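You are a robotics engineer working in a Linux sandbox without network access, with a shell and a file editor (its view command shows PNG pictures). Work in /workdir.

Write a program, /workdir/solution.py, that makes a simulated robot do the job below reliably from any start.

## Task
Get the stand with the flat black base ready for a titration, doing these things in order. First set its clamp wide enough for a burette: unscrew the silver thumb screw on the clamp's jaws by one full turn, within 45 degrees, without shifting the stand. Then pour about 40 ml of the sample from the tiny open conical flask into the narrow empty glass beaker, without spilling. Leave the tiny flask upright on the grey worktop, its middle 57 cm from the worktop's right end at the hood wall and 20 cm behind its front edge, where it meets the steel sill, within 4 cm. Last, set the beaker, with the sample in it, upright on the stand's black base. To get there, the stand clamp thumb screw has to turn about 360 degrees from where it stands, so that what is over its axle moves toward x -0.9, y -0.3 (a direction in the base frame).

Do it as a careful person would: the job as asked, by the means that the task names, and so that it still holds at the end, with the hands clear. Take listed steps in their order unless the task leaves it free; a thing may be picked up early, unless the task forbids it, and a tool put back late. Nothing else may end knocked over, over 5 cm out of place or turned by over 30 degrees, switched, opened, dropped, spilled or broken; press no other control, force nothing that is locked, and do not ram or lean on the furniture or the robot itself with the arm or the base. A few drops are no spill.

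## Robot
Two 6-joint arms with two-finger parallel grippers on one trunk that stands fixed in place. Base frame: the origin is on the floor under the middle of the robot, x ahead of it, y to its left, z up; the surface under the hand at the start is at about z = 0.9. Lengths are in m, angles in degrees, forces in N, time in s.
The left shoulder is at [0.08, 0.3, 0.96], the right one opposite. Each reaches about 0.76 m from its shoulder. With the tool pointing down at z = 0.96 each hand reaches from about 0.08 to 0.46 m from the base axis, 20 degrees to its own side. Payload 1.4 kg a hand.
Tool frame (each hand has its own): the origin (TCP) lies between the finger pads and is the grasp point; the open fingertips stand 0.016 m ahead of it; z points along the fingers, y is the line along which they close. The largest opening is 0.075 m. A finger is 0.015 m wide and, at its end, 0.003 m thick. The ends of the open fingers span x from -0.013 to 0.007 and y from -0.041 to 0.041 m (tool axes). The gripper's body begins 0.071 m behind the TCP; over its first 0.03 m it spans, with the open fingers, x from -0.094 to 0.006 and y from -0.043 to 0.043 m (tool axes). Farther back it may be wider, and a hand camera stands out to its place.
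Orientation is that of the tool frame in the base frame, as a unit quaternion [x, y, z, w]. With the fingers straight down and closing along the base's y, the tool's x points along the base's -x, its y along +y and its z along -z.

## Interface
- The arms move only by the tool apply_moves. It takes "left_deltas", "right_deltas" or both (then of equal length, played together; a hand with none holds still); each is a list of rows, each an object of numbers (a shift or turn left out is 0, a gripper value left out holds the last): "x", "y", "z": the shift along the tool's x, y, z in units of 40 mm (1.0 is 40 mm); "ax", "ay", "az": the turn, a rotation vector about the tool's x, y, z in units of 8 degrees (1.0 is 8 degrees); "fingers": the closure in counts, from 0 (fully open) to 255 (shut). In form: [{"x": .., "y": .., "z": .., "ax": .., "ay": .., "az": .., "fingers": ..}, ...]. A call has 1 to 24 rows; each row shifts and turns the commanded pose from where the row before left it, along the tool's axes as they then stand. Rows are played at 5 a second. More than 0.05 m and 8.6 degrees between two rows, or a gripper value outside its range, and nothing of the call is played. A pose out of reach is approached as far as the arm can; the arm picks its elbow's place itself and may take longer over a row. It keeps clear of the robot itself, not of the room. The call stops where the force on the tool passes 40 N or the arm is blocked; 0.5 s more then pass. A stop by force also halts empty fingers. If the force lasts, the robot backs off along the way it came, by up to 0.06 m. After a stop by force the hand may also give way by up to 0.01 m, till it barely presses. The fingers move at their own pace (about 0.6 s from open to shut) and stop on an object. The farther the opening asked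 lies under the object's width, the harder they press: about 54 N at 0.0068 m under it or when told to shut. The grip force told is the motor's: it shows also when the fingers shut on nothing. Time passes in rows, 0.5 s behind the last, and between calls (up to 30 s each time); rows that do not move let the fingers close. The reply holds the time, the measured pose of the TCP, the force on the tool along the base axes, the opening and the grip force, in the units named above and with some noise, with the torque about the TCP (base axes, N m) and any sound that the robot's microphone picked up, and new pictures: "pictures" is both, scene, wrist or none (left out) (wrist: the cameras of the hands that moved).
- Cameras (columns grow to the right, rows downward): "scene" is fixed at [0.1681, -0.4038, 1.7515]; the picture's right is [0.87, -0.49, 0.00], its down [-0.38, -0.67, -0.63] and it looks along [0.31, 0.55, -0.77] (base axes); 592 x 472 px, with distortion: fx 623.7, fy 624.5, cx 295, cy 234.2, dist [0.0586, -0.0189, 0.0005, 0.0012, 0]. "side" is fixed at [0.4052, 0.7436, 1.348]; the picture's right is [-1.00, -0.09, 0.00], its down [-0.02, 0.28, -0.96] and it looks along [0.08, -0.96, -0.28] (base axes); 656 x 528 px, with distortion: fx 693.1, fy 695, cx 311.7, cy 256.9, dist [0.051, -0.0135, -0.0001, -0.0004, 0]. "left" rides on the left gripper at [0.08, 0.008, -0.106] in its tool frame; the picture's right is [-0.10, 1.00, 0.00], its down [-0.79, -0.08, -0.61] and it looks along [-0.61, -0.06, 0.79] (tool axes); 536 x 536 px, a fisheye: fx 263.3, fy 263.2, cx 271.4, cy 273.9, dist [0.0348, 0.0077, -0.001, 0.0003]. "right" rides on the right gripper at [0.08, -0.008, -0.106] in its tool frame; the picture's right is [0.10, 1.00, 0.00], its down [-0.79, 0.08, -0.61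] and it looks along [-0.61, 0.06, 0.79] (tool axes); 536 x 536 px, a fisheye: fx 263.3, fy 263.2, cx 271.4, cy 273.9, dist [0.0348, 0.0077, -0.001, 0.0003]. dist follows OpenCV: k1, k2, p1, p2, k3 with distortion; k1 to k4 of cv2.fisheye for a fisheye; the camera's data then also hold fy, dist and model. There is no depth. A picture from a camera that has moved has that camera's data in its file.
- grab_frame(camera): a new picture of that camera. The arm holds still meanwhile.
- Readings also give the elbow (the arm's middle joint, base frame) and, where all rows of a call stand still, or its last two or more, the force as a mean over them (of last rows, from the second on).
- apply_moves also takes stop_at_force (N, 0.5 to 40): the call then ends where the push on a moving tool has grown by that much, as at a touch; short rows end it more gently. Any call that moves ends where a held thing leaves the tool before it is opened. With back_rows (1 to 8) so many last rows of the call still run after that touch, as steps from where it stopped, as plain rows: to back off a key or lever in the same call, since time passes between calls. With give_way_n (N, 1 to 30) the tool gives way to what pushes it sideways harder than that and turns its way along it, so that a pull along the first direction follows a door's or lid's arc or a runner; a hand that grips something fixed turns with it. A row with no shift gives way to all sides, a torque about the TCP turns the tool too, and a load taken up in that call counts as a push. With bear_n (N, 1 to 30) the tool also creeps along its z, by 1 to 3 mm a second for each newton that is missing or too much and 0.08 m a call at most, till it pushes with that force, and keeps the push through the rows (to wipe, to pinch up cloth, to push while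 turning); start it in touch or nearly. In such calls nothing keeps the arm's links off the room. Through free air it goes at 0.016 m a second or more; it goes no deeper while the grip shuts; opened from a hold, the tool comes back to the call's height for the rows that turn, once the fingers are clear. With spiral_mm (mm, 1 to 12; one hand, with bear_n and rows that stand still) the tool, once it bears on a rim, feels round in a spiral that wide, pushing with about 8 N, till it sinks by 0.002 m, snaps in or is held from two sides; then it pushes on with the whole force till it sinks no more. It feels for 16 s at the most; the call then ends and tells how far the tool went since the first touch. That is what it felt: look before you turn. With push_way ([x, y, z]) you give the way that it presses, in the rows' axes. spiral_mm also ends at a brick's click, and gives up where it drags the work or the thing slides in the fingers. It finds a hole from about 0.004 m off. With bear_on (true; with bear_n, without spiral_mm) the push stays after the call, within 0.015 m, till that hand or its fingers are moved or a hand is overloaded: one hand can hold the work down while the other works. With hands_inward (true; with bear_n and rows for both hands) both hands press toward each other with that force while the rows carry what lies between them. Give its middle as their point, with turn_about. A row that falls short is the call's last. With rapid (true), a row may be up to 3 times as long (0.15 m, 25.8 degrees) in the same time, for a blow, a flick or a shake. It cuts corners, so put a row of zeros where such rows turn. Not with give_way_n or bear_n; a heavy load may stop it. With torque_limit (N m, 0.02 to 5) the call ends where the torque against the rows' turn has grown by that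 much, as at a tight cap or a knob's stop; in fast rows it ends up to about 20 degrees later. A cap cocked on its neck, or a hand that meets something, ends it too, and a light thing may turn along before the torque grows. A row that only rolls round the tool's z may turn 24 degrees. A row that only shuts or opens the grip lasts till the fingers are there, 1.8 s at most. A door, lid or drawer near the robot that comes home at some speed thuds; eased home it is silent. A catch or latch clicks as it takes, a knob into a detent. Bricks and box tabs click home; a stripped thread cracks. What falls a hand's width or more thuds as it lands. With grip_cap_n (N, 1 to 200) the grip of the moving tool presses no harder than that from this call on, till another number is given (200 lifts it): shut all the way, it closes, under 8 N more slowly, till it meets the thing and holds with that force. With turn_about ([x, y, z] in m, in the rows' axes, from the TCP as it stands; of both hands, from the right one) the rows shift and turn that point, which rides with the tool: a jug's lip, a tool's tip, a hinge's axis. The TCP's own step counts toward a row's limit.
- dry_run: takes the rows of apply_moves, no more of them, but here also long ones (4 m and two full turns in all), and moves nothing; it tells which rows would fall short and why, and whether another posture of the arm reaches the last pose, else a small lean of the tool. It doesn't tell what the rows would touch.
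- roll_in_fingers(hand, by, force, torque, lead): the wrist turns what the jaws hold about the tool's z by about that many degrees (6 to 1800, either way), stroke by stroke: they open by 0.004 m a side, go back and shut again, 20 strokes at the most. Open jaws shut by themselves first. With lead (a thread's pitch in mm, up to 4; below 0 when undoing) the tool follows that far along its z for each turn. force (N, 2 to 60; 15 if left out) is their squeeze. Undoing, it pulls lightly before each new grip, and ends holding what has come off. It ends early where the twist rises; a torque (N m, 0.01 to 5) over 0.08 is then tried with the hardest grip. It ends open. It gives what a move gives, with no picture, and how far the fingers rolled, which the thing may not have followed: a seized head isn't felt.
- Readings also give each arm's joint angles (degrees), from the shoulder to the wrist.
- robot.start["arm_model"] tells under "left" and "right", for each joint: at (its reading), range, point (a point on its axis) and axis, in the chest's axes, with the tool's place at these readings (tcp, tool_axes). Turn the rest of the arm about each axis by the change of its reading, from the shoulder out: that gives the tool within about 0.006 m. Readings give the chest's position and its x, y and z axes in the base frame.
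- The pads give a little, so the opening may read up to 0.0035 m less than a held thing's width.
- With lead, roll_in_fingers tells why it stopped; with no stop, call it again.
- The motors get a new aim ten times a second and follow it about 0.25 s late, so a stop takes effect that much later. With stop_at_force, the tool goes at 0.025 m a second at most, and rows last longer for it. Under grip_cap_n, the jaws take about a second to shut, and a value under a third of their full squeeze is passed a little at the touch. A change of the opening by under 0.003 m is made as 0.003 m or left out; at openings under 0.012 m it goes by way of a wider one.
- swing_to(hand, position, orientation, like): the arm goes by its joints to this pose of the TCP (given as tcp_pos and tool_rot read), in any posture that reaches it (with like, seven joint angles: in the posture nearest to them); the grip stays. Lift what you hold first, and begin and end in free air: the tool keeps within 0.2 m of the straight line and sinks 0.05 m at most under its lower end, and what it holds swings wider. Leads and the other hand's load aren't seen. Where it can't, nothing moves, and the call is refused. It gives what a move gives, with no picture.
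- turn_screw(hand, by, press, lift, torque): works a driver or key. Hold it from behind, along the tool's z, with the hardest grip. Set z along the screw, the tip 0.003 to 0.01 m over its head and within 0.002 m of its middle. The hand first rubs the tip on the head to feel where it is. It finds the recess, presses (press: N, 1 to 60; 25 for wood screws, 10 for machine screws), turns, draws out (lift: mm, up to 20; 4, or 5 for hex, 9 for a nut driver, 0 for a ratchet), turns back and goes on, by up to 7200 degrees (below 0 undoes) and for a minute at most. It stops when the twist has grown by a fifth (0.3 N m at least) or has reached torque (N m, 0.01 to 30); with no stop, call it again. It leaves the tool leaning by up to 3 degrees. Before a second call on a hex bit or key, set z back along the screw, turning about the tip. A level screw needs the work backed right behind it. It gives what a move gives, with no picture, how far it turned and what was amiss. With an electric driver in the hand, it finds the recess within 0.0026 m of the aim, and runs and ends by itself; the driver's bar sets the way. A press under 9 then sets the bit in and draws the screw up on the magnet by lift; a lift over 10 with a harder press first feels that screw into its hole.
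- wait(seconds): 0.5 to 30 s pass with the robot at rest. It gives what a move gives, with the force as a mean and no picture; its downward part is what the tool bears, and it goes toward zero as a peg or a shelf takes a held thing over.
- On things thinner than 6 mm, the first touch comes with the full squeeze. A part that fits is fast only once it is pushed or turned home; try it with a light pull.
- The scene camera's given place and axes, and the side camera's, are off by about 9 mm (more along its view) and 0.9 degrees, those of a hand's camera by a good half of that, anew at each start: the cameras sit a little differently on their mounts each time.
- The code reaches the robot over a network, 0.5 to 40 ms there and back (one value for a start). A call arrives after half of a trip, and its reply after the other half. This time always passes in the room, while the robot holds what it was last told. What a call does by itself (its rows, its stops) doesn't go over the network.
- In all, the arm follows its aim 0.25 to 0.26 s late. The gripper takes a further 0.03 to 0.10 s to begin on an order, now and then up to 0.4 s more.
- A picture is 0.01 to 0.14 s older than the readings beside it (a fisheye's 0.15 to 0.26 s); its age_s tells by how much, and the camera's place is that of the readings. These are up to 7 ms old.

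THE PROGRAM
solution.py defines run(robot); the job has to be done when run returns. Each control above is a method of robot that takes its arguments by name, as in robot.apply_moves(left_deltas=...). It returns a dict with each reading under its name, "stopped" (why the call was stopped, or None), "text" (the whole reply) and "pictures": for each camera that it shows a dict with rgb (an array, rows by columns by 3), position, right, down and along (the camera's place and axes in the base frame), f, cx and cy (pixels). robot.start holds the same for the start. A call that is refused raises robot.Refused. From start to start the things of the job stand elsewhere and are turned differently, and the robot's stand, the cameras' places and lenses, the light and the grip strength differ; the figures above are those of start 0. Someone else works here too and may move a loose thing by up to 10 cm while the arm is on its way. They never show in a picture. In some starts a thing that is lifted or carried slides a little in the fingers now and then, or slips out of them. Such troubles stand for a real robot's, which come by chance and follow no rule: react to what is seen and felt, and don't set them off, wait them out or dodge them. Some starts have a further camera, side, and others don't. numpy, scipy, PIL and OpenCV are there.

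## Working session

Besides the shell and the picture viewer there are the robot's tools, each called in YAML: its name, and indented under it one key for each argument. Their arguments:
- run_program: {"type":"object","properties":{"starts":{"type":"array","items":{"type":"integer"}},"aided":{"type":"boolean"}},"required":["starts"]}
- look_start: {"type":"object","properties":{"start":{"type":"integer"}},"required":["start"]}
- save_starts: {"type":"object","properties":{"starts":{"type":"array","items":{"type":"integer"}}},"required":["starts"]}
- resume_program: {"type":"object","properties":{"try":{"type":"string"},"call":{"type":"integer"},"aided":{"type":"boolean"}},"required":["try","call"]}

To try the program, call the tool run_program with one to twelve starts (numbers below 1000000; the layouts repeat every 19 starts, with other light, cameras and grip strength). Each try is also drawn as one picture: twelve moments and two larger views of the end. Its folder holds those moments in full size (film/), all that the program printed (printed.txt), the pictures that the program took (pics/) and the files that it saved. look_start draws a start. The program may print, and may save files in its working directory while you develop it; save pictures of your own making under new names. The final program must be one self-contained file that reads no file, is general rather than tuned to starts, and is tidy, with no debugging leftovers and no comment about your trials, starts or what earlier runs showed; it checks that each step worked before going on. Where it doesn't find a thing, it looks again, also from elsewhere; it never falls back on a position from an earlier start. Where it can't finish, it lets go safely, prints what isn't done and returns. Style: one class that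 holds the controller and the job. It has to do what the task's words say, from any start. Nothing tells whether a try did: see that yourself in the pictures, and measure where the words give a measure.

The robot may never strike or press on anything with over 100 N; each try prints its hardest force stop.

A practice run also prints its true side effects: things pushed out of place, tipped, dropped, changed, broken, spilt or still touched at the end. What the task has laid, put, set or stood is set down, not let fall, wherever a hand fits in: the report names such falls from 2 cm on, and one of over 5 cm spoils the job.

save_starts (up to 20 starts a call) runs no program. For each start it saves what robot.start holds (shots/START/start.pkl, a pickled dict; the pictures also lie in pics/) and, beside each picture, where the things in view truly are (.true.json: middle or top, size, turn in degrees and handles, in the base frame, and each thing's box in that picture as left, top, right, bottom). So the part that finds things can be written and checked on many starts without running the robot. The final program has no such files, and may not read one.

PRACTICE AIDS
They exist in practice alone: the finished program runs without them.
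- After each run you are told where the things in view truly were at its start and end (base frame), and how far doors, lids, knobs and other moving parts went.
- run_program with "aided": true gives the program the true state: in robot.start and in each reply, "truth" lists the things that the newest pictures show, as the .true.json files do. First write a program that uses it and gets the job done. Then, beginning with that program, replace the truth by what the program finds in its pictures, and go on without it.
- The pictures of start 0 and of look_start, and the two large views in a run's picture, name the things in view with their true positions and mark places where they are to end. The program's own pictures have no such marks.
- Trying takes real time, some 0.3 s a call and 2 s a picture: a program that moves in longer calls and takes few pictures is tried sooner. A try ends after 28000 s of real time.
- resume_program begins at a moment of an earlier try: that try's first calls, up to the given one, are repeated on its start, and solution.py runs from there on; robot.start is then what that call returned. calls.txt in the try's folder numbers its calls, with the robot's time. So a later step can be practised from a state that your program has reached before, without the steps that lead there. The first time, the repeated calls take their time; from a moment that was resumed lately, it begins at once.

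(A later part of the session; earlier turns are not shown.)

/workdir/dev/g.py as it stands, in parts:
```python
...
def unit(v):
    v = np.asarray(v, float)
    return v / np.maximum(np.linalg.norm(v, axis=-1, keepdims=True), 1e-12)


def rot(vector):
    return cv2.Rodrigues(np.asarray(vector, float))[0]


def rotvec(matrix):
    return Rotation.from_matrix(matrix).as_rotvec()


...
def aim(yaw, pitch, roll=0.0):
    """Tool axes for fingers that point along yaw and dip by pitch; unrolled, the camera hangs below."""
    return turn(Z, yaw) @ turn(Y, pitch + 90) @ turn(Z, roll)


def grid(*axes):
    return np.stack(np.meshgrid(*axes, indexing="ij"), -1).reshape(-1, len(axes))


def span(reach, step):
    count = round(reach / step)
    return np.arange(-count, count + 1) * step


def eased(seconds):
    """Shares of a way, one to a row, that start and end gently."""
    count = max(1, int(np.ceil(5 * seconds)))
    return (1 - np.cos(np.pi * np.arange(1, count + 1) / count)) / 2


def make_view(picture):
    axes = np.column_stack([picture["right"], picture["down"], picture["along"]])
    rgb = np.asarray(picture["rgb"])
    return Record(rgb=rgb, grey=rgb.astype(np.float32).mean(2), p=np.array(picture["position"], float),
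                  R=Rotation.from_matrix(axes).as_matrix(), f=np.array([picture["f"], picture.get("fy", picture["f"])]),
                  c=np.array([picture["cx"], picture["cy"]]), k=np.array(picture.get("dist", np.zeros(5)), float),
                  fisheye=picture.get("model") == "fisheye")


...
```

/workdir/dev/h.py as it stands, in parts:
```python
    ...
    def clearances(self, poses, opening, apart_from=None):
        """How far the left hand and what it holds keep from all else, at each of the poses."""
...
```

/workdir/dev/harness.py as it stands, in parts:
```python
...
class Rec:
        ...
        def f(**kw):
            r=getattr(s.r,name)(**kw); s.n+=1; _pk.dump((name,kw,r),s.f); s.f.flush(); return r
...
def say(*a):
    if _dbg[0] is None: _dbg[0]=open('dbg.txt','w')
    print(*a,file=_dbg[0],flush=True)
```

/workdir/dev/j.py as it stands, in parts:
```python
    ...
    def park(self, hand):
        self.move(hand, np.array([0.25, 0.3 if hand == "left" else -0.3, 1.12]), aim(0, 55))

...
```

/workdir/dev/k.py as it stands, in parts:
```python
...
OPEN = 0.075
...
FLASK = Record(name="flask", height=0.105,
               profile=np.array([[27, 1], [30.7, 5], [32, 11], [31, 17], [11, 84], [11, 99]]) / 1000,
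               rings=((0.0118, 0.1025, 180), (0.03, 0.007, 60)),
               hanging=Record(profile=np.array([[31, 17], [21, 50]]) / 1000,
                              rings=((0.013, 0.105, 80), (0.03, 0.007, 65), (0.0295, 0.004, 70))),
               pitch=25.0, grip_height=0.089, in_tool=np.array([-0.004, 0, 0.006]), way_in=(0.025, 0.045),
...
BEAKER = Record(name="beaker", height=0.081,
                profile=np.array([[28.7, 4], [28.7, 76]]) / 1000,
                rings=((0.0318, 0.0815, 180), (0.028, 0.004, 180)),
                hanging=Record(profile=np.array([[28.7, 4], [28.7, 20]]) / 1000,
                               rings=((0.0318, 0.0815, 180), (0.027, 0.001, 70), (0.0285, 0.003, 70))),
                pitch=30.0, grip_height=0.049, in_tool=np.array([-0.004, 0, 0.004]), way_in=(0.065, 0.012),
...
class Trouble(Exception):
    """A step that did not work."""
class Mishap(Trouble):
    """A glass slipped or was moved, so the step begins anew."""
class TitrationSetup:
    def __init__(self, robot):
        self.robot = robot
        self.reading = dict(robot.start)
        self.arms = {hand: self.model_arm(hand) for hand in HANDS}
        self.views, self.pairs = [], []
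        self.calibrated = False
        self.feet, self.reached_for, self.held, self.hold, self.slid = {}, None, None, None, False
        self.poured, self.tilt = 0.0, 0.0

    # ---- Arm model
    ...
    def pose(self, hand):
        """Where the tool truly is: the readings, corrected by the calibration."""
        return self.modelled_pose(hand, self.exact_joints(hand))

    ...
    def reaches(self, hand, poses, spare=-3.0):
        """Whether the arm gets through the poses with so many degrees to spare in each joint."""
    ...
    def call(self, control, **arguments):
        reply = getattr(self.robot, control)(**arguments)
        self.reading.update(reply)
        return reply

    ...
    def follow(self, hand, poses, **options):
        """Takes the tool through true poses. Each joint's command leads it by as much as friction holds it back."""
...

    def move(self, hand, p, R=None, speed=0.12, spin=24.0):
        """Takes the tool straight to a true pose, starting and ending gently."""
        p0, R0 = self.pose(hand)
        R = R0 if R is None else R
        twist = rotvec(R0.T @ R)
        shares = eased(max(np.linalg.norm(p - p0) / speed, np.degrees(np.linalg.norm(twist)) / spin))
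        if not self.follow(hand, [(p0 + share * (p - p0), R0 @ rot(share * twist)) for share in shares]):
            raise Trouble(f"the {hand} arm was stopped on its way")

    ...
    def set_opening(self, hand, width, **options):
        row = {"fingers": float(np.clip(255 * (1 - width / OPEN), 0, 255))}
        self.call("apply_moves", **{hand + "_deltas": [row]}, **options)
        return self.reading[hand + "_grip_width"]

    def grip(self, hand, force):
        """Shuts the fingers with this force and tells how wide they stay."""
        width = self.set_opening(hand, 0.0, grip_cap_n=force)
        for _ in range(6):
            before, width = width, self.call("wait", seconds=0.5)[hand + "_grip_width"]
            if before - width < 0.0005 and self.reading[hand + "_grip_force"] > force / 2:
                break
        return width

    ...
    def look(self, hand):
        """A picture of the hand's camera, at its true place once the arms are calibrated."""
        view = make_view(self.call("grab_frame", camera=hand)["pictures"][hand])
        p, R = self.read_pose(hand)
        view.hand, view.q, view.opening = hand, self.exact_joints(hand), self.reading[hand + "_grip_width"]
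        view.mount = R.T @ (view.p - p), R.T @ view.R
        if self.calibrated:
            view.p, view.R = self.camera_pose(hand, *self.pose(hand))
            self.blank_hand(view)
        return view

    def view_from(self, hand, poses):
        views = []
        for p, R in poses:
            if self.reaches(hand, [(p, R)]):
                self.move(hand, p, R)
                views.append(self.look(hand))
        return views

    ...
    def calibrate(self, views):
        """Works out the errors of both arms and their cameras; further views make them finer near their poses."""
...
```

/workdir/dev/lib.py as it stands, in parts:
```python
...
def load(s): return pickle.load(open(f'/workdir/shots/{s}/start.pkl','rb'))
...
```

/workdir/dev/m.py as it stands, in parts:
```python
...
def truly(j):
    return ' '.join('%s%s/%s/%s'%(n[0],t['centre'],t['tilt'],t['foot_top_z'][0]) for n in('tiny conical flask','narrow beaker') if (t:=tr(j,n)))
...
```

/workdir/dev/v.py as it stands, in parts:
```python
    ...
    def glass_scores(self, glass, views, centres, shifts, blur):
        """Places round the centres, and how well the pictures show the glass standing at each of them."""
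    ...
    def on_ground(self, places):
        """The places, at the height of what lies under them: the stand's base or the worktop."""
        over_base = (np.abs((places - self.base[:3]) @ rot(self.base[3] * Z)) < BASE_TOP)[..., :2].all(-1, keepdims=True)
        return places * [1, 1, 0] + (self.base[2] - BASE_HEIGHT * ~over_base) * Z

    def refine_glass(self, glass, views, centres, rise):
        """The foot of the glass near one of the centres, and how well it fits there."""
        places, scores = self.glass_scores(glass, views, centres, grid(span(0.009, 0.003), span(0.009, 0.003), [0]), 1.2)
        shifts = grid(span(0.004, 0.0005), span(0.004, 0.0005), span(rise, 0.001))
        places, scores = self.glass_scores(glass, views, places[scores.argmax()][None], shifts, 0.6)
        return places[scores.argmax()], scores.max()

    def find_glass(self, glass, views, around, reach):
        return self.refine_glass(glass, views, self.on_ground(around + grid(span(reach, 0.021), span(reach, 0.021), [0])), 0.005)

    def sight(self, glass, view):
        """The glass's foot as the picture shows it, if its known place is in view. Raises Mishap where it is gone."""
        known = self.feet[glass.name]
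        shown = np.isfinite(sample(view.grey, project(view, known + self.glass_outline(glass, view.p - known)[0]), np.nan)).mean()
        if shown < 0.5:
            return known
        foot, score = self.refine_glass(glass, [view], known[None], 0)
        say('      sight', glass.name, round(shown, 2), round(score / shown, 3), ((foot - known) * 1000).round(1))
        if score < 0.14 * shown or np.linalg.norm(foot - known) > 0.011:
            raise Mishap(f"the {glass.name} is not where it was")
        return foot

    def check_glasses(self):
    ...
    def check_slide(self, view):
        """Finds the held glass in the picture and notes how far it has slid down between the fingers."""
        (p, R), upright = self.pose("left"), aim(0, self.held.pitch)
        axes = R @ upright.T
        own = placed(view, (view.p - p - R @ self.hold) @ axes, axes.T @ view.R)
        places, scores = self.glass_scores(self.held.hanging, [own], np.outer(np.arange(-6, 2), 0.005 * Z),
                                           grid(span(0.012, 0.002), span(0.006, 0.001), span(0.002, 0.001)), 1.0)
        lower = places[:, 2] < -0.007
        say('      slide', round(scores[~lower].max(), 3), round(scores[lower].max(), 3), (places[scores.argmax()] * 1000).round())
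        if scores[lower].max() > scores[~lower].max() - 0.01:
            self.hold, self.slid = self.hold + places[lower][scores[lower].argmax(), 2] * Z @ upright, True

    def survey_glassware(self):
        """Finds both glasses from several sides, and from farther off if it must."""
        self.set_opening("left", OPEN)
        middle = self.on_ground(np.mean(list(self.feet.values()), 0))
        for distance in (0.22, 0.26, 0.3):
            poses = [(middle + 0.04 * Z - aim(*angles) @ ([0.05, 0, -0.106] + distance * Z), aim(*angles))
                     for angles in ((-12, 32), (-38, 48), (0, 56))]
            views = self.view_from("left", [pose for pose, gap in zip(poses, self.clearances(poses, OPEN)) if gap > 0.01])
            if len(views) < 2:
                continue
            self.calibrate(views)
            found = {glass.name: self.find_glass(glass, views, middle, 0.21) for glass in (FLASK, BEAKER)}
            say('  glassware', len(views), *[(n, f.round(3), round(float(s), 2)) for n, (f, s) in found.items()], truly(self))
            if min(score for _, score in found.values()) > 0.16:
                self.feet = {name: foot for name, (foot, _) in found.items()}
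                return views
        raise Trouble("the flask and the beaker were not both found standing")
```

```bash
cd /workdir/dev; cat h.py j.py harness.py m.py build.sh; cat sm.py cap.py
```

```text
    # ---- Handling the glassware

    def clearances(self, poses, opening, apart_from=None):
        """How far the left hand and what it holds keep from all else, at each of the poses."""
        parts = [HAND_BULK] + [(part + opening / 2 * Y) * [1, side, 1] for part in FINGER_PARTS for side in (1, -1)]
        if self.held:
            parts += [self.hold + (circle(radius, np.arange(12) * np.pi / 6)[0] + height * Z) @ aim(0, self.held.pitch)
                      for radius, height, _ in self.held.rings]
        places, axes = map(np.array, zip(*poses))
        points = places[:, None] + np.vstack(parts) @ axes.transpose(0, 2, 1)
        gaps = np.minimum(self.surroundings.query(points, distance_upper_bound=0.04)[0], 0.04)
        for glass in (FLASK, BEAKER):
            if glass.name in self.feet and glass is not self.held and glass is not apart_from:
                x, y, z = np.moveaxis(points - self.feet[glass.name], -1, 0)
                radii = np.interp(z, *glass.profile.T[::-1]) + 0.003
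                gaps = np.minimum(gaps, np.maximum(np.hypot(x, y) - radii, z - glass.height))
        return gaps.min(1)

    def roomiest(self, choices, way_of, cost_of, opening, apart_from=None):
        """The choice whose way the left arm reaches with the most room and the least cost."""
        ways = [way_of(choice) for choice in choices]
        gaps = self.clearances(sum(ways, []), opening, apart_from).reshape(len(ways), -1)
        costs = (np.maximum(1 - gaps / 0.035, 0) ** 3).mean(1) + [cost_of(choice) for choice in choices]
        for index in np.argsort(costs):
            if gaps[index].min() > 0.004 and self.reaches("left", ways[index], spare=12.0):
                say('    roomiest', choices[index], (gaps[index] * 1000).round())
                return choices[index]
        raise Trouble("the left hand has no room at the glassware")

    def glass_pose(self, glass, foot, yaw, out=0.0):
        """The tool's pose that holds the glass at this place, or that share of the way in short of it."""
        R, (back, up) = aim(yaw, glass.pitch), glass.way_in
        hold = self.hold if self.held else glass.in_tool - glass.grip_height * Z @ R
        return foot - R @ hold + out * (up * Z - back * aim(yaw, 0)[:, 2]), R

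    def held_place(self):
        """Where the held glass's foot is, and the hand's yaw."""
        p, R = self.pose("left")
        return p + R @ self.hold, np.degrees(np.arctan2(R[1, 2], R[0, 2]))

    def check_grip(self):
        if abs(self.reading["left_grip_width"] - self.held.width) > 0.009 or "left the tool" in self.reading["text"]:
            name, self.held = self.held.name, None
            raise Mishap(f"the {name} is not between the fingers")

    def bear(self, poses):
        """Takes the held glass through the poses."""
        arrived = self.follow("left", poses)
        self.check_grip()
        if not arrived:
            raise Mishap(f"the arm was stopped with the {self.held.name}")

    def take(self, glass):
        """Grips the glass and lifts it a little. Keeps an eye on both glasses on the way to it."""
        foot = self.feet[glass.name]

        def way_in(yaw):
            before, R = self.glass_pose(glass, foot, yaw, 1.0)
            over = np.r_[before[:2], foot[2] + 0.17]
            return [(over, R), ((over + before) / 2, R)] + [self.glass_pose(glass, foot, yaw, out) for out in (1.0, 0.5, 0.0)]

        yaw = self.roomiest(np.arange(-60, 21, 5), way_in, lambda yaw: abs(yaw + 20) / 1000, glass.opening, glass)
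        self.set_opening("left", glass.opening)
        for stage in (0, 2):
            self.move("left", *way_in(yaw)[stage], speed=0.08)
            self.reached_for = glass
            self.check_glasses()
        self.approach("left", way_in(yaw)[2][0], *way_in(yaw)[-1], within=0.004)
        self.check_glasses()
        self.grip("left", glass.force)
        p, R = self.pose("left")
        self.held, self.slid = glass, False
        self.hold = (R.T @ (foot + glass.grip_height * Z - p)) * [1, 0, 1] - glass.grip_height * Z @ aim(0, glass.pitch)
        say('  grip', self.reading['left_grip_width'], self.reading['left_grip_force'], self.hold, truly(self))
        self.check_grip()
        self.arms["left"].load = glass.weight
        self.bear([self.glass_pose(glass, foot + share * CARRY_HEIGHT * Z, yaw) for share in eased(1.2)])
        self.check_glasses()
        self.check_firm()

    def check_firm(self):
        if self.slid:
            raise Mishap(f"the {self.held.name} has slid in the fingers")

    def carry(self, goal, yaws):
        """Carries the held glass level to the goal, round what is in its way; the hand ends at one of the yaws."""
        glass, (foot, yaw) = self.held, self.held_place()
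        start = np.r_[foot[:2], goal[2], yaw]

        def way(choice, shares):
            end = np.r_[goal, choice[0]]
            bend = (start + end) / 2 + [choice[1], choice[2], 0, choice[3] * (choice[0] - yaw)]
            points = [(1 - s) ** 2 * start + 2 * s * (1 - s) * bend + s * s * end for s in shares]
            return [self.glass_pose(glass, point[:3], point[3]) for point in points]

        choice = self.roomiest(grid(yaws, span(0.15, 0.05), span(0.15, 0.05), [-0.5, 0, 0.5]),
                               lambda choice: way(choice, np.linspace(0.1, 1, 10)),
                               lambda choice: abs(choice[0] + 25) / 1000 + np.hypot(*choice[1:3]) / 3 + abs(choice[3]) / 100,
                               glass.width)
        length = np.linalg.norm(goal - foot) + np.hypot(*choice[1:3]) / 2 + abs(choice[0] - yaw) / 400
        parts = int(np.ceil(length / 0.07))
        for part in range(parts):
            foot, heading = self.held_place()
            if goal[2] - foot[2] > 0.008:
                self.bear([self.glass_pose(glass, foot + share * (goal - foot) * Z, heading) for share in eased(0.8)])
            self.bear(way(choice, (part + eased(0.6 + length / parts / 0.04)) / parts))
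            self.check_glasses()

    def set_down(self):
        """Lowers the held glass till something bears it."""
        glass, (foot, yaw) = self.held, self.held_place()
        for depth in np.arange(0, 0.07, 0.005):
            self.bear([self.glass_pose(glass, foot - (depth + 0.005 * share) * Z, yaw) for share in eased(0.6)])
            place = self.held_place()[0]
            lag, over = place[2] - foot[2] + depth + 0.005, place[2] - self.on_ground(place)[2]
            say('    down', round(lag * 1000, 1), round(over * 1000, 1), truly(self))
            if lag > (0.006 if over < 0.007 else 0.013):
                self.arms["left"].load = 0.0
                self.feet[glass.name] = place
                self.move("left", *self.pose("left"))
                return
        raise Trouble(f"nothing bears the {glass.name}")

    def withdraw(self):
        """Sets down what the left hand holds, opens it and draws it clear of the glassware."""
        if self.held:
            self.set_down()
        glass, self.reached_for, self.held, self.arms["left"].load = self.reached_for, None, None, 0.0
        if glass:
            self.set_opening("left", glass.opening)
            p, R = self.pose("left")
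            p = p + glass.way_in[1] * Z - glass.way_in[0] * unit(R[:, 2] * [1, 1, 0])
            self.move("left", p, speed=0.05)
            self.move("left", np.r_[p[:2], max(p[2], self.base[2] + 0.15)], speed=0.08)

    # ---- Pouring

    def pour_pose(self, yaws, tilt):
        """The tool's pose that tips the flask sideways and a little forward, with its lip over the beaker.

        The hand keeps the first of the yaws while its camera hangs low, and then swings to the second."""
        yaw = np.interp(tilt, (25, 62), yaws)
        way = aim(yaw - 60, 0)[:, 2]
        tipped = turn(np.cross(Z, way), tilt)
        before, height = (np.interp(tilt, LIP_WAY[:, 0], column) for column in LIP_WAY.T[1:])
        foot = self.feet["beaker"] + height * Z - before * way - tipped @ (FLASK.height * Z + 0.0135 * way)
        R = tipped @ aim(yaw, FLASK.pitch)
        return foot - R @ self.hold, R

    def tip(self, yaws, tilt):
        start, self.tilt = self.tilt, tilt
        self.bear([self.pour_pose(yaws, start + share * (tilt - start)) for share in eased(0.6 + abs(tilt - start) / 15)])

    def read_beaker(self):
        """How many ml the beaker is seen to hold. The liquid's surface shows as a greenish disc."""
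        view = self.check_glasses()
        self.check_firm()
        foot, heights = self.sight(BEAKER, view), np.arange(0.0, 0.04, 0.00025)
        bands = np.log(ndimage.gaussian_filter(np.float32(view.rgb), (0.8, 0.8, 0)) + 5)
        near_side = circle(BEAKER_BORE, np.arctan2(*(view.p - foot)[1::-1]) + np.radians(span(55, 1.5)))[0]
        tints = sample(bands[..., 1] - bands[..., 0] + 0 * view.grey, project(view, foot + near_side + heights[:, None, None] * Z), np.nan)
        steps = 15 * np.nan_to_num(ndimage.gaussian_filter1d(tints, 6, axis=0, order=1)).mean(1) * (np.abs(heights - 0.02) < 0.013)
        say('    level', round(self.tilt, 1), self.reading['t'], round(heights[steps.argmax()] * 1000, 2), round(float(steps.max()), 3), truly(self))
        return np.interp(heights[steps.argmax()], *BEAKER_SCALE) if steps.max() > 0.011 else 0.0

    def pour(self):
        """Tips the flask step by step till the beaker shows the dose, and checks that with the flow stopped."""
        yaws = self.roomiest(grid(np.arange(-70, 21, 10), np.arange(-70, -9, 5)),
                             lambda yaws: [self.pour_pose(yaws, tilt) for tilt in np.linspace(0, LAST_TILT, 10)],
                             lambda yaws: abs(yaws[0] + 25) / 1000 + abs(yaws[1] + 45) / 1000, FLASK.width, BEAKER)
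        p, R = self.pour_pose(yaws, 0)
        self.carry(p + R @ self.hold, yaws[:1])
        self.tilt, farthest = 0.0, 62.0
        try:
            for tilt in (25, 50):
                self.check_glasses()
                self.check_firm()
                self.tip(yaws, tilt)
            self.poured = self.read_beaker()
            while self.poured < DOSE - 6 and farthest < LAST_TILT:
                while self.poured < DOSE and farthest < LAST_TILT:
                    farthest += np.clip((DOSE + 2 - self.poured) / 5, 0.7, 3 if farthest < 85 else 2)
                    self.tip(yaws, farthest)
                    self.call("wait", seconds=4.0 if self.poured else 2.0)
                    self.poured = self.read_beaker()
                self.tip(yaws, 50)
                self.call("wait", seconds=1.0)
                self.poured = self.read_beaker()
        finally:
            if self.held:
                self.tip(yaws, 0)

    # ---- The job

    def park(self, hand):
        self.move(hand, np.array([0.25, 0.3 if hand == "left" else -0.3, 1.12]), aim(0, 55))

    def survey(self):
        """Calibrates the arms and finds the stand and the worktop's corner, from other places if it must."""
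        for hand in HANDS:
            p = self.pose(hand)[0]
            self.move(hand, np.array([min(p[0], 0.33), p[1], 1.08]), aim(0, 65))
        for shift in ([0, 0, 0], [-0.03, 0.03, 0.04], [-0.05, -0.03, 0.02]):
            views = []
            for hand, side in zip(HANDS, (1, -1)):
                views += self.view_from(hand, [((row[:3] + shift) * [1, side, 1], aim(*row[3:] * [side, 1, side])) for row in SURVEY])
                self.park(hand)
            self.calibrate(views)
            self.base = self.find_base(views)
            self.corner = None if self.base is None else self.map_worktop(views)
            if self.corner is not None:
                return
        raise Trouble("the stand or the worktop's edges were not found")

    def put(self, goal):
        """Carries the held glass to the goal and leaves it there."""
        yaws = [yaw for yaw in range(-60, 11, 10) if self.reaches("left", [self.glass_pose(self.held, goal + 0.09 * Z, yaw, 1.0)], 8)]
        self.carry(goal + CARRY_HEIGHT * Z, yaws)
        self.withdraw()

    def serve_sample(self):
        """Looks at the glassware and does the next step that is due, till all of them hold."""
        near = self.on_ground(self.base[:3] + 0.1 * Y)
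        self.feet = {glass.name: self.find_glass(glass, self.views[:8], near, 0.23)[0] for glass in (FLASK, BEAKER)}
        for _ in range(10):
            views = self.survey_glassware()
            say('  base', self.base, self.fit_base(views, self.base))
            flask_goal, beaker_goal = self.corner + FLASK_FROM_CORNER, self.base[:3] + rot(self.base[3] * Z) @ BEAKER_ON_BASE
            try:
                if self.poured < DOSE - 6 or np.linalg.norm(self.feet["flask"] - flask_goal) > 0.022:
                    self.take(FLASK)
                    if self.poured < DOSE - 6:
                        self.pour()
                    self.put(flask_goal)
                elif np.linalg.norm(self.feet["beaker"] - beaker_goal) > 0.018:
                    self.take(BEAKER)
                    self.put(beaker_goal)
                else:
                    return
            except Mishap as mishap:
                say('MISHAP', mishap, self.reading['t'], truly(self))
                self.withdraw()
        raise Trouble("the glassware does not stay in the fingers or at its place")

    def work(self):
        self.survey()
        if SCREW:
            self.unscrew_clamp()
            self.park("right")
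        self.serve_sample()
        self.park("left")


import pickle as _pk, time as _tm
np.set_printoptions(precision=4,suppress=True,linewidth=200)
class Rec:
    def __init__(s,robot):
        s.r=robot; s.start=robot.start; s.Refused=robot.Refused; s.f=open('log.pkl','wb'); _pk.dump(robot.start,s.f); s.n=0
    def __getattr__(s,name):
        def f(**kw):
            r=getattr(s.r,name)(**kw); s.n+=1; _pk.dump((name,kw,r),s.f); s.f.flush(); return r
        return f
_dbg=[None]
def say(*a):
    if _dbg[0] is None: _dbg[0]=open('dbg.txt','w')
    print(*a,file=_dbg[0],flush=True)
SCREW=False;TURN=360;STROKES=16
def tr(j,name='stand clamp thumb screw'):
    for t in j.reading.get('truth') or []:
        if t['name']==name: return t
    return {}
def truly(j):
    return ' '.join('%s%s/%s/%s'%(n[0],t['centre'],t['tilt'],t['foot_top_z'][0]) for n in('tiny conical flask','narrow beaker') if (t:=tr(j,n)))
def dbg(j,tag,ang,err=None):
    p,R=j.pose('right'); P,_=j.stroke_pose(ang)
    say('  ',tag,round(ang),j.reading['t'],'w',j.reading['right_grip_width'],j.reading['right_grip_force'],'err',(((p-P)@R if err is None else err)*1000).round(1))
def run(robot):
    TitrationSetup(Rec(robot)).work()
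#!/bin/bash
cd /workdir/dev; cat "$@" > ../solution.py; python3 -m py_compile ../solution.py
import sys,re,glob
for d in sorted(glob.glob('/workdir/runs/%s*'%sys.argv[1])):
    L=open(d+'/dbg.txt').read().split('\n'); print('==',d.split('/')[-1])
    lv=[l.split() for l in L if l.strip().startswith('level')]
    print('  lv',' '.join('%.0f:%.1f/%.0f'%(float(x[1]),float(x[3]),float(x[4])*1000) for x in lv if float(x[4])>0.008))
    sg=[(l.split()[1][0],float(l.split()[3])) for l in L if l.strip().startswith('sight')]
    sl=[float(l.split()[1])-float(l.split()[2]) for l in L if l.strip().startswith('slide')]
    gl=[re.findall(r', ([\d.]+)\)',l) for l in L if l.strip().startswith('glassware')]
    print('  sight min',*[min([s for n,s in sg if n==k],default=0) for k in 'fb'],'slide',[round(x,2) for x in sorted(sl)[:3]],'survey',' '.join('/'.join(g) for g in gl))
    an=[l.split() for l in L if l.startswith('ANGLE')]
    if an: print('  ang',' '.join('%.0f/%s'%(float(a[3]),a[4]) for a in an),'wing min',min(round(float(l.split()[1]),2) for l in L if l.startswith('wing')))
    for l in L:
        if l.startswith(('MISHAP','TROUBLE')): print(' ',l[:150])
# replay a run through its own solution.py and keep each hand view with the job's state
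import sys,os,pickle,importlib.util,numpy as np,rp,time
def capture(run):
    d=rp.rundir(run); out=d+'/views.pkl'
    if os.path.exists(out): return pickle.load(open(out,'rb'))
    spec=importlib.util.spec_from_file_location('old',d+'/solution.py'); M=importlib.util.module_from_spec(spec); spec.loader.exec_module(M); M.say=lambda *a:None
    r=rp.Replay(run); j=M.TitrationSetup(r); V=[]; look=j.look
    def lk(h):
        v=look(h); v.call=r.n-1; v.tool=j.pose(h); v.truth={t['name']:t for t in j.reading.get('truth') or []}; v.t=j.reading['t']
        v.feet=dict(j.feet); v.held=j.held.name if j.held else None; v.hold=None if j.hold is None else np.array(j.hold); v.tilt=j.tilt; V.append(v); return v
    j.look=lk
    try: j.work()
    except (rp.End,M.Trouble) as e: print('ended',repr(e))
    for v in V:
        for k in('looks','rays'): v.__dict__.pop(k,None)
    res=dict(views=V,base=j.base,corner=j.corner,start={t['name']:t for t in r.start.get('truth') or []},errors={h:(a.errors,a.mount) for h,a in j.arms.items()})
    pickle.dump(res,open(out,'wb')); return res
if __name__=='__main__':
    for run in sys.argv[1:]: t=time.time(); print(run,len(capture(run)['views']),time.time()-t)
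```

```bash
cd /workdir/dev; mkdir -p old/v19; cp g.py k.py s.py c.py v.py h.py j.py old/v19/; grep -h "^  base" ../runs/019*/dbg.txt | cut -c1-150; cat t59.py; cat rp.py; cat t62.py | head -40
```

```text
  base [ 0.5722 -0.1157  0.9085 -0.0019] (array([ 0.5692, -0.1153,  0.9097,  0.017 ]), np.float64(0.7303309440612793))
  base [ 0.5722 -0.1157  0.9085 -0.0019] (array([ 0.5645, -0.1037,  0.9147,  0.0182]), np.float64(0.647905707359314))
  base [ 0.5162 -0.0588  0.9119  0.0114] (array([ 0.5153, -0.0581,  0.9137,  0.0351]), np.float64(0.703257935209424))
  base [ 0.5162 -0.0588  0.9119  0.0114] (array([ 0.5163, -0.0597,  0.9132,  0.0248]), np.float64(0.5925873677442028))
  base [ 0.5162 -0.0588  0.9119  0.0114] (array([ 0.516 , -0.0583,  0.9139,  0.0202]), np.float64(0.8377602440970284))
  base [ 0.5354 -0.1561  0.9109  0.012 ] (array([ 0.5338, -0.157 ,  0.9123,  0.0319]), np.float64(0.7508893013000488))
  base [ 0.5354 -0.1561  0.9109  0.012 ] (array([ 0.5299, -0.1473,  0.9167,  0.0278]), np.float64(0.6889774799346924))
  base [ 0.5767 -0.0145  0.9054 -0.002 ] (array([ 0.5735, -0.0129,  0.9071,  0.018 ]), np.float64(0.7313719590504965))
  base [ 0.5767 -0.0145  0.9054 -0.002 ] (array([ 0.5753, -0.0148,  0.9061,  0.0215]), np.float64(0.701416265769083))
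  base [ 0.5767 -0.0145  0.9054 -0.002 ] (array([ 0.5763, -0.0139,  0.9062,  0.011 ]), np.float64(0.775904655456543))
  base [ 0.5761 -0.1214  0.9127 -0.0083] (array([ 0.5733, -0.1213,  0.9144,  0.0007]), np.float64(0.7308560212453207))
  base [ 0.5761 -0.1214  0.9127 -0.0083] (array([ 0.5689, -0.1119,  0.9191,  0.0107]), np.float64(0.6395720839500427))
  base [ 0.5314 -0.0765  0.9142 -0.0236] (array([ 0.5328, -0.0772,  0.9134, -0.0148]), np.float64(0.7498132387797037))
  base [ 0.5314 -0.0765  0.9142 -0.0236] (array([ 0.5261, -0.0713,  0.9175, -0.0134]), np.float64(0.6554409790039063))
  base [ 0.5314 -0.0765  0.9142 -0.0236] (array([ 0.5322, -0.0772,  0.9142, -0.0153]), np.float64(0.8030933652605329))
  base [ 0.5225 -0.1864  0.9104 -0.0499] (array([ 0.5234, -0.183 ,  0.9114, -0.0832]), np.float64(0.6191190481185913))
  base [ 0.5225 -0.1864  0.9104 -0.0499] (array([ 0.5187, -0.1844,  0.9123, -0.0334]), np.float64(0.5169039964675903))
  base [ 0.5225 -0.1864  0.9104 -0.0499] (array([ 0.5228, -0.1818,  0.9103, -0.0722]), np.float64(0.7238881964432565))
  base [ 0.5284 -0.0802  0.9129 -0.03  ] (array([ 0.5298, -0.0805,  0.9127, -0.0197]), np.float64(0.6873210271199545))
  base [ 0.5284 -0.0802  0.9129 -0.03  ] (array([ 0.5299, -0.0808,  0.9128, -0.0215]), np.float64(0.7255432605743408))
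  base [ 0.5284 -0.0802  0.9129 -0.03  ] (array([ 0.5297, -0.0805,  0.9129, -0.0209]), np.float64(0.7868467588682433))
  base [ 0.5284 -0.0802  0.9129 -0.03  ] (array([ 0.5288, -0.0801,  0.9133, -0.0261]), np.float64(0.7550690813762385))
from ld import *
from cap import capture
import copy,glob
j=TitrationSetup.__new__(TitrationSetup); rng=np.random.default_rng(0)
def var(g,*rings):
    q=copy.copy(g); q.rings=rings; return q
VAR={'beaker':[BEAKER,var(BEAKER,(0.0318,0.0815,180),(0.028,0.004,180),(0.027,0.001,70)),var(BEAKER,(0.0318,0.0815,180),(0.0283,0.003,80)),var(BEAKER,(0.0318,0.0815,180),(0.0275,0.002,80)),var(BEAKER,(0.031,0.081,180),(0.0275,0.002,80))],
 'flask':[FLASK,var(FLASK,(0.013,0.105,80),(0.0118,0.1025,180),(0.03,0.007,65),(0.0295,0.004,70))]}
RES={}
for d in sorted(glob.glob('/workdir/runs/01[89]*/views.pkl')):
    run=d.split('/')[-2]; V=capture(run)['views']
    for i,v in enumerate(V[16:-1],16):
        if not v.feet or v.held=='beaker' or (v.tilt>50 and v.call%5): continue
        if v.held is None and not(any(w.held for w in V[i+1:i+4])): continue
        nxt=v.held or [w.held for w in V[i+1:i+4] if w.held][0]
        if run=='019_start33' and v.call>148 and v.call<155: continue
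        for g in ([BEAKER,FLASK] if v.held is None and nxt=='flask' else [BEAKER]):
            known=v.feet[g.name]; m={b:j.edge_maps(v,b) for b in(0.6,1.0)}; j.edge_maps=lambda view,blur:m[blur]
            a=rng.uniform(0,7,6); C=known+np.vstack([[0,0,0],np.c_[np.cos(a),np.sin(a),0*a]*rng.uniform(0.025,0.1,(6,1))])
            for k,q in enumerate(VAR[g.name]):
                shown=np.array([np.isfinite(sample(v.grey,project(v,c+j.glass_outline(q,v.p-c)[0]),np.nan)).mean() for c in C])
                for b in m:
                    sc=j.glass_scores(q,[v],C,grid(span(0.005,0.001),span(0.005,0.001),span(0.002,0.002)),b)[1].reshape(7,-1).max(1)/np.maximum(shown,0.01)
                    el=np.degrees(np.arcsin(unit(v.p-known-0.04*Z)[2]))
                    R=RES.setdefault((g.name,k,b),([],[]))
                    if shown[0]>0.5: R[0].append((sc[0],el,shown[0],int(run[9:]),v.call))
                    R[1].extend((s,el) for s,w in zip(sc[1:],shown[1:]) if w>0.5)
            del j.edge_maps
for k,(t,f) in RES.items():
    t=np.array(t); f=np.array(f); print(k,len(t),'true',np.percentile(t[:,0],[0,1,5,50]).round(3),'false',np.percentile(f[:,0],[50,90,97,99,100]).round(3),'missed at min %.3f'%(f[:,0]>t[:,0].min()).mean())
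t=np.array(RES['beaker',0,0.6][0]); print(t[np.argsort(t[:,0])[:6]].round(2))
import pickle,glob,sys,os,numpy as np
def rundir(run): return sorted(glob.glob(f'/workdir/runs/{run}*'))[0] if not os.path.isdir(f'/workdir/runs/{run}') else f'/workdir/runs/{run}'
def readlog(run):
    f=open(rundir(run)+'/log.pkl','rb'); start=pickle.load(f); L=[]
    while True:
        try: L.append(pickle.load(f))
        except EOFError: return start,L
class End(BaseException): pass
class Replay:
    class Refused(Exception): pass
    def __init__(s,run): s.start,s.L=readlog(run); s.n=0
    def __getattr__(s,name):
        if name.startswith('__'): raise AttributeError(name)
        def f(**kw):
            if s.n>=len(s.L) or s.L[s.n][0]!=name: raise End(f'call {s.n} {name}')
            s.n+=1; return s.L[s.n-1][2]
        return f
from ld import *
from cap import capture
import glob
j=TitrationSetup.__new__(TitrationSetup)
def unwrap(v,foot,r=0.0287,label=''):
    f=np.arctan2(*(v.p-foot)[1::-1]); a=f+np.radians(np.linspace(-70,70,230)); h=np.arange(0.035,-0.003,-0.000125)
    P=foot+np.stack(np.broadcast_arrays(r*np.cos(a)[None],r*np.sin(a)[None],h[:,None]),-1)
    uv=project(v,P).astype(np.float32); im=cv2.remap(np.ascontiguousarray(v.rgb[...,::-1]),uv[...,0],uv[...,1],cv2.INTER_CUBIC)
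    m=np.median(im,(0,1)); im=np.clip((im-m)*2.2+128,0,255).astype(np.uint8)
    for ml in range(0,71,10):
        y=int(round((0.035-0.0042-ml*0.0004)/0.000125)); cv2.line(im,(0,y),(12,y),(0,0,255),1); cv2.line(im,(108,y),(122,y),(0,0,255),1); cv2.putText(im,str(ml),(14,y+4),0,0.4,(0,0,255),1)
    cv2.putText(im,label,(60,14),0,0.45,(0,255,255),1); return im
T=[]
for d in sorted(sum([glob.glob('/workdir/runs/%s*/log.pkl'%a) for a in sys.argv[1:]],[])):
    run=d.split('/')[-2]; V=capture(run)['views']; ks=[i for i,v in enumerate(V) if v.held=='beaker']
    if not ks: continue
    v=V[ks[0]-1]; foot,s=j.refine_glass(BEAKER,[v,V[ks[0]-3]],v.feet['beaker'][None],0.005)
    T.append(unwrap(v,foot,label=run[9:]))
tile(T,W=1850)
```

```bash
cd /workdir/dev; python3 - <<'EOF'
import re
def sub(f,a,b):
    s=open(f).read(); assert s.count(a)==1,(f,a,s.count(a)); open(f,'w').write(s.replace(a,b))
sub('k.py','''        view = make_view(self.call("grab_frame", camera=hand)["pictures"][hand])
''','''        self.call("wait", seconds=0.5)
        view = make_view(self.call("grab_frame", camera=hand)["pictures"][hand])
''')
sub('k.py','rings=((0.0318, 0.0815, 180), (0.028, 0.004, 180)),','rings=((0.0318, 0.0815, 180), (0.0283, 0.003, 80)),')
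sub('k.py','''        self.poured, self.tilt = 0.0, 0.0
''','''        self.poured, self.tilt, self.least_likeness = 0.0, 0.0, 0.15
''')
sub('v.py','''        foot, score = self.refine_glass(glass, [view], known[None], 0)
        say('      sight', glass.name, round(shown, 2), round(score / shown, 3), ((foot - known) * 1000).round(1))
        if score < 0.14 * shown or np.linalg.norm(foot - known) > 0.011:
            raise Mishap(f"the {glass.name} is not where it was")
        return foot
''','''        places, scores = self.glass_scores(glass, [view], known[None], grid(*[span(0.005, 0.001)] * 2, span(0.002, 0.001)), 0.6)
        say('      sight', glass.name, round(shown, 2), round(scores.max() / shown, 3), ((places[scores.argmax()] - known) * 1000).round(1))
        if scores.max() < self.least_likeness * shown:
            self.least_likeness *= 0.85
            raise Mishap(f"the {glass.name} is not where it was")
        return places[scores.argmax()]
''')
sub('v.py','''        lower = places[:, 2] < -0.007
        say('      slide', round(scores[~lower].max(), 3), round(scores[lower].max(), 3), (places[scores.argmax()] * 1000).round())
        if scores[lower].max() > scores[~lower].max() - 0.01:
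''','''        firm, lower = places[:, 2] > -0.006, places[:, 2] < -0.0105
        say('      slide', round(scores[firm].max(), 3), round(scores[lower].max(), 3), (places[scores.argmax()] * 1000).round())
        if scores[lower].max() > scores[firm].max() - 0.02:
''')
EOF
cat ld.py dry.py t39.py
```

```text
# replay a run through the present solution.py, with hooks
import sys,time,os,pickle; sys.path.insert(0,'/workdir')
from solution import *
import solution as S, rp
from vw import tile
S.say=print
def loadrun(run,groups=(16,6),fresh=False):
    """calibrated job; groups = numbers of consecutive hand views that go into calibrate (None entries skip one)"""
    r=rp.Replay(run); j=TitrationSetup(r); cache=rp.rundir(run)+'/calib%s.pkl'%'_'.join(map(str,groups))
    def nxt():
        while r.n<len(r.L) and not(r.L[r.n][0]=='grab_frame' and r.L[r.n][1]['camera'] in HANDS): j.reading.update(r.L[r.n][2]); r.n+=1
        return r.L[r.n][1]['camera'] if r.n<len(r.L) else None
    def look():
        h=nxt()
        if h is None: return None
        v=j.look(h); v.call=r.n; v.tool=j.pose(h); v.truth={t['name']:t for t in j.reading.get('truth') or []}; v.t=j.reading['t']; return v
    if os.path.exists(cache) and not fresh:
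        j.views=[look() for k in range(sum(groups))]
        A,P=pickle.load(open(cache,'rb')); j.calibrated=True
        for h in HANDS: j.arms[h].errors,j.arms[h].mount=A[h]
        for v,(p,R) in zip(j.views,P): v.p,v.R=p,R; j.blank_hand(v)
    else:
        for n in groups: j.calibrate([look() for k in range(n)])
        pickle.dump(({h:(a.errors,a.mount) for h,a in j.arms.items()},[(v.p,v.R) for v in j.views]),open(cache,'wb'))
    later=[]
    while (v:=look()): later.append(v)
    j.truth={t['name']:t for t in r.start.get('truth') or []}
    return j,later
def crop(v,P,scale,size=(310,300),pts=None,gain=1,label='',up=True):
    c=project(v,P); u=project(v,np.asarray(P)+0.001*Z)-c; ang=np.degrees(np.arctan2(u[0],-u[1])) if up else 0
    M=cv2.getRotationMatrix2D(tuple(map(float,c)),ang,scale); M[:,2]+=np.array(size)/2-c
    im=cv2.warpAffine(np.ascontiguousarray(v.rgb[...,::-1]),M,size,flags=cv2.INTER_CUBIC); im=(255*(im/255)**(1/gain)).astype(np.uint8)
    for k,Q in enumerate([] if pts is None else pts if isinstance(pts,list) else [pts]):
        for u in project(v,Q).reshape(-1,2): cv2.circle(im,tuple(np.round(M@[*u,1]).astype(int)),1,[(0,0,255),(0,255,0),(255,0,255)][k%3],-1)
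    cv2.putText(im,label,(3,14),0,0.45,(0,255,255),1)
    return im
def fingers(v):
    c=along_line(FINGER_OUTLINE+v.opening/2*Y,0.002)[0]; c=np.vstack([c,c*[1,-1,1]]); return v.tool[0]+c@v.tool[1].T
# kinematic dry run helpers
import sys; sys.path.insert(0,'/workdir')
from solution import *
import solution as S, pickle
S.say=lambda *a:None
OFF=((0,0),(0,-.05),(0,-.1),(.05,-.05),(.05,0),(.05,.05))
class Fake:
    Refused=Exception
    def __init__(s,i): s.start=pickle.load(open(f'/workdir/shots/{i}/start.pkl','rb'))
def fake(i=0,verbose=False):
    j=TitrationSetup(Fake(i)); j.trail=[]
    def play(hand,poses,**o):
        q=j.joints(hand)
        for p,R in poses: q=j.solve_joints(hand,p,R,q); j.trail.append((hand,q))
        j.arms[hand].command=(p,R); j.reading[hand+'_tcp_pos']=p; j.reading[hand+'_tool_rot']=Rotation.from_matrix(R).as_quat(); j.reading[hand+'_joint angles']=np.insert(np.degrees(q),2,0)
        if verbose: print(hand,len(poses),p.round(3),np.degrees(q).round())
        return True
    j.play=play; j.look=lambda h:None; j.calibrate=lambda v:None; j.set_opening=lambda *a,**k:0.03; j.grip=lambda *a:0.017
    return j
from dry import *
import time
PL=pickle.load(open('places.pkl','rb')); SU=pickle.load(open('surr_016.pkl','rb')); rng=np.random.default_rng(1)
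tree0=spatial.KDTree(SU[SU[:,2]<0.01][:,:2])
def one(i,fl,be,goal):
    j=fake(0); out=[]
    j.base=np.r_[goal-[0.076,0.164],0.918,0]; j.corner=np.r_[goal-[0.2,0.57],0.9]
    j.surroundings=spatial.KDTree(SU+j.base[:3]); true={'flask':np.r_[fl,0.9],'beaker':np.r_[be,0.9]}; j.feet=dict(true)
    S.say=lambda *a:out.append('%s:%d'%(np.round(a[1],2),a[2].min())) if 'roomiest' in a[0] else out.append('V%d'%a[1]) if 'glassware' in a[0] else None
    j.call=lambda *a,**k:None; j.reading['text']=''; j.check_grip=lambda:None; j.sight=lambda g,v:j.feet[g.name]; j.liquid_level=lambda *a:0; j.fit_base=lambda *a:0
    j.find_glass=lambda g,*a,**k:(j.feet[g.name],0.3); j.read_beaker=lambda:max(0,(j.tilt-90)*2.5)
    def sd():
        f,y=j.held_place(); f[2]=0.9 if j.held is FLASK else 0.918; j.bear([j.glass_pose(j.held,f,y)]); j.feet[j.held.name]=f
    j.set_down=sd; j.park('left'); j.park('right'); t0=time.time()
    try: j.serve_sample(); j.stand_beaker(); j.park('left')
    except Trouble as e: out.append('FAIL '+str(e))
    Q=np.degrees([q for h,q in j.trail if h=='left']); L=np.degrees(j.arms['left'].limits.T)
    print(i,(fl-goal+[0.6,0.1]).round(2),(be-goal+[0.6,0.1]).round(2),' '.join(out).replace('  ',' ').replace('. ',' '),'m',min((Q-L[0]).min(),(L[1]-Q).min()).round(),round(time.time()-t0),flush=True)
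if sys.argv[1]=='plain':
    for i,(fl,be,goal) in enumerate(PL): one(i,fl,be,goal)
else:
    for i in range(int(sys.argv[1])):
        fl,be,goal=PL[i%19]
        while True:
            a=rng.uniform(0,7); d=rng.uniform(0.04,0.1)*np.array([np.cos(a),np.sin(a)]); f,b=(fl+d,be) if i%2 else (fl,be+d); m=f if i%2 else b
            if np.linalg.norm(f-b)>0.075 and tree0.query(m-goal+[0.076,0.164])[0]>0.038 and m[0]-goal[0]>-0.18: break
        one(i,f,b,goal)
```

```bash
cd /workdir/dev; python3 - <<'EOF'
def sub(f,a,b):
    s=open(f).read(); assert s.count(a)==1,(f,a,s.count(a)); open(f,'w').write(s.replace(a,b))
sub('k.py','''    def move(self, hand, p, R=None, speed=0.12, spin=24.0):
        """Takes the tool straight to a true pose, starting and ending gently."""
        p0, R0 = self.pose(hand)
        R = R0 if R is None else R
        twist = rotvec(R0.T @ R)
        shares = eased(max(np.linalg.norm(p - p0) / speed, np.degrees(np.linalg.norm(twist)) / spin))
        if not self.follow(hand, [(p0 + share * (p - p0), R0 @ rot(share * twist)) for share in shares]):
''','''    def move(self, hand, p, R=None, speed=0.12, spin=24.0):
        """Takes the tool straight to a true pose, starting and ending gently."""
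        p0, R0 = self.pose(hand)
        R = R0 if R is None else R
        shares = eased(max(np.linalg.norm(p - p0) / speed, np.degrees(np.linalg.norm(rotvec(R0.T @ R))) / spin))
        if not self.follow(hand, between((p0, R0), (p, R), shares)):
''')
sub('g.py','''def make_view(picture):''','''def between(first, last, shares):
    """Poses on the straight way from one pose to another."""
    (p0, R0), (p1, R1) = first, last
    return [(p0 + share * (p1 - p0), R0 @ rot(share * rotvec(R0.T @ R1))) for share in shares]


def make_view(picture):''')
s=open('v.py').read(); i=s.index('    def survey_glassware')
s=s[:i]+'''    def view_glassware(self, middle, distance):
        """Pictures of a place on the worktop from three sides, each from the nearest pose that has room."""
        views = []
        for R in (aim(-12, 32), aim(-38, 48), aim(0, 56)):
            for back in np.arange(0, 0.15, 0.015):
                p = middle + 0.04 * Z - R @ [0.05, 0, distance - 0.106] + back * unit([-0.7, 0.4, 0.6])
                way = between(self.pose("left"), (p, R), np.linspace(0.3, 1, 8))
                if self.clearances(way, OPEN).min() > 0.015 and self.reaches("left", way[-1:], spare=8.0):
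                    say('   view', back)
                    views += self.view_from("left", way[-1:])
                    break
        return views

    def survey_glassware(self):
        """Finds both glasses, from farther off if it must. Gives the pictures."""
        self.set_opening("left", OPEN)
        middle = self.on_ground(np.mean(list(self.feet.values()), 0))
        for distance in (0.22, 0.26, 0.3):
            views = self.view_glassware(middle, distance)
            if len(views) >= 2:
                self.calibrate(views)
                found = {glass.name: self.find_glass(glass, views, middle, 0.21) for glass in (FLASK, BEAKER)}
                say('  glassware', len(views), *[(n, f.round(3), round(float(s), 2)) for n, (f, s) in found.items()], truly(self))
                if min(score for _, score in found.values()) > 0.16:
                    self.feet = {name: foot for name, (foot, _) in found.items()}
                    return views
            self.park("left")
        raise Trouble("the flask and the beaker were not both found standing")
'''
open('v.py','w').write(s)
EOF
python3 - <<'EOF'
import pickle,numpy as np
PL=pickle.load(open('/workdir/dev/places.pkl','rb'))
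for i,(fl,be,g) in enumerate(PL): print(i,(fl-g+[0.6,0.1]).round(3),(be-g+[0.6,0.1]).round(3),round(np.linalg.norm(be-g),3),round(np.linalg.norm(be-fl),3))
EOF
```

```text
0 [0.46 0.15] [0.447 0.059] 0.158 0.092
1 [0.46 0.15] [0.44  0.062] 0.164 0.09
2 [0.464 0.155] [0.428 0.056] 0.178 0.105
3 [0.517 0.15 ] [0.447 0.055] 0.159 0.118
4 [0.481 0.151] [0.474 0.056] 0.133 0.095
5 [0.46 0.15] [0.448 0.068] 0.155 0.083
6 [0.528 0.16 ] [0.441 0.081] 0.16 0.118
7 [0.491 0.16 ] [0.503 0.057] 0.106 0.104
8 [0.516 0.161] [0.447 0.057] 0.159 0.125
9 [0.452 0.151] [0.432 0.057] 0.173 0.096
10 [0.492 0.146] [0.43 0.05] 0.177 0.114
11 [0.484 0.147] [0.43 0.05] 0.177 0.111
12 [0.481 0.147] [0.462 0.055] 0.145 0.094
13 [0.448 0.158] [0.482 0.062] 0.124 0.102
14 [0.48  0.157] [0.507 0.067] 0.099 0.094
15 [0.531 0.153] [0.433 0.092] 0.167 0.115
16 [0.5   0.151] [0.495 0.05 ] 0.116 0.101
17 [0.5   0.162] [0.442 0.062] 0.163 0.116
18 [0.478 0.146] [0.469 0.056] 0.138 0.09
```

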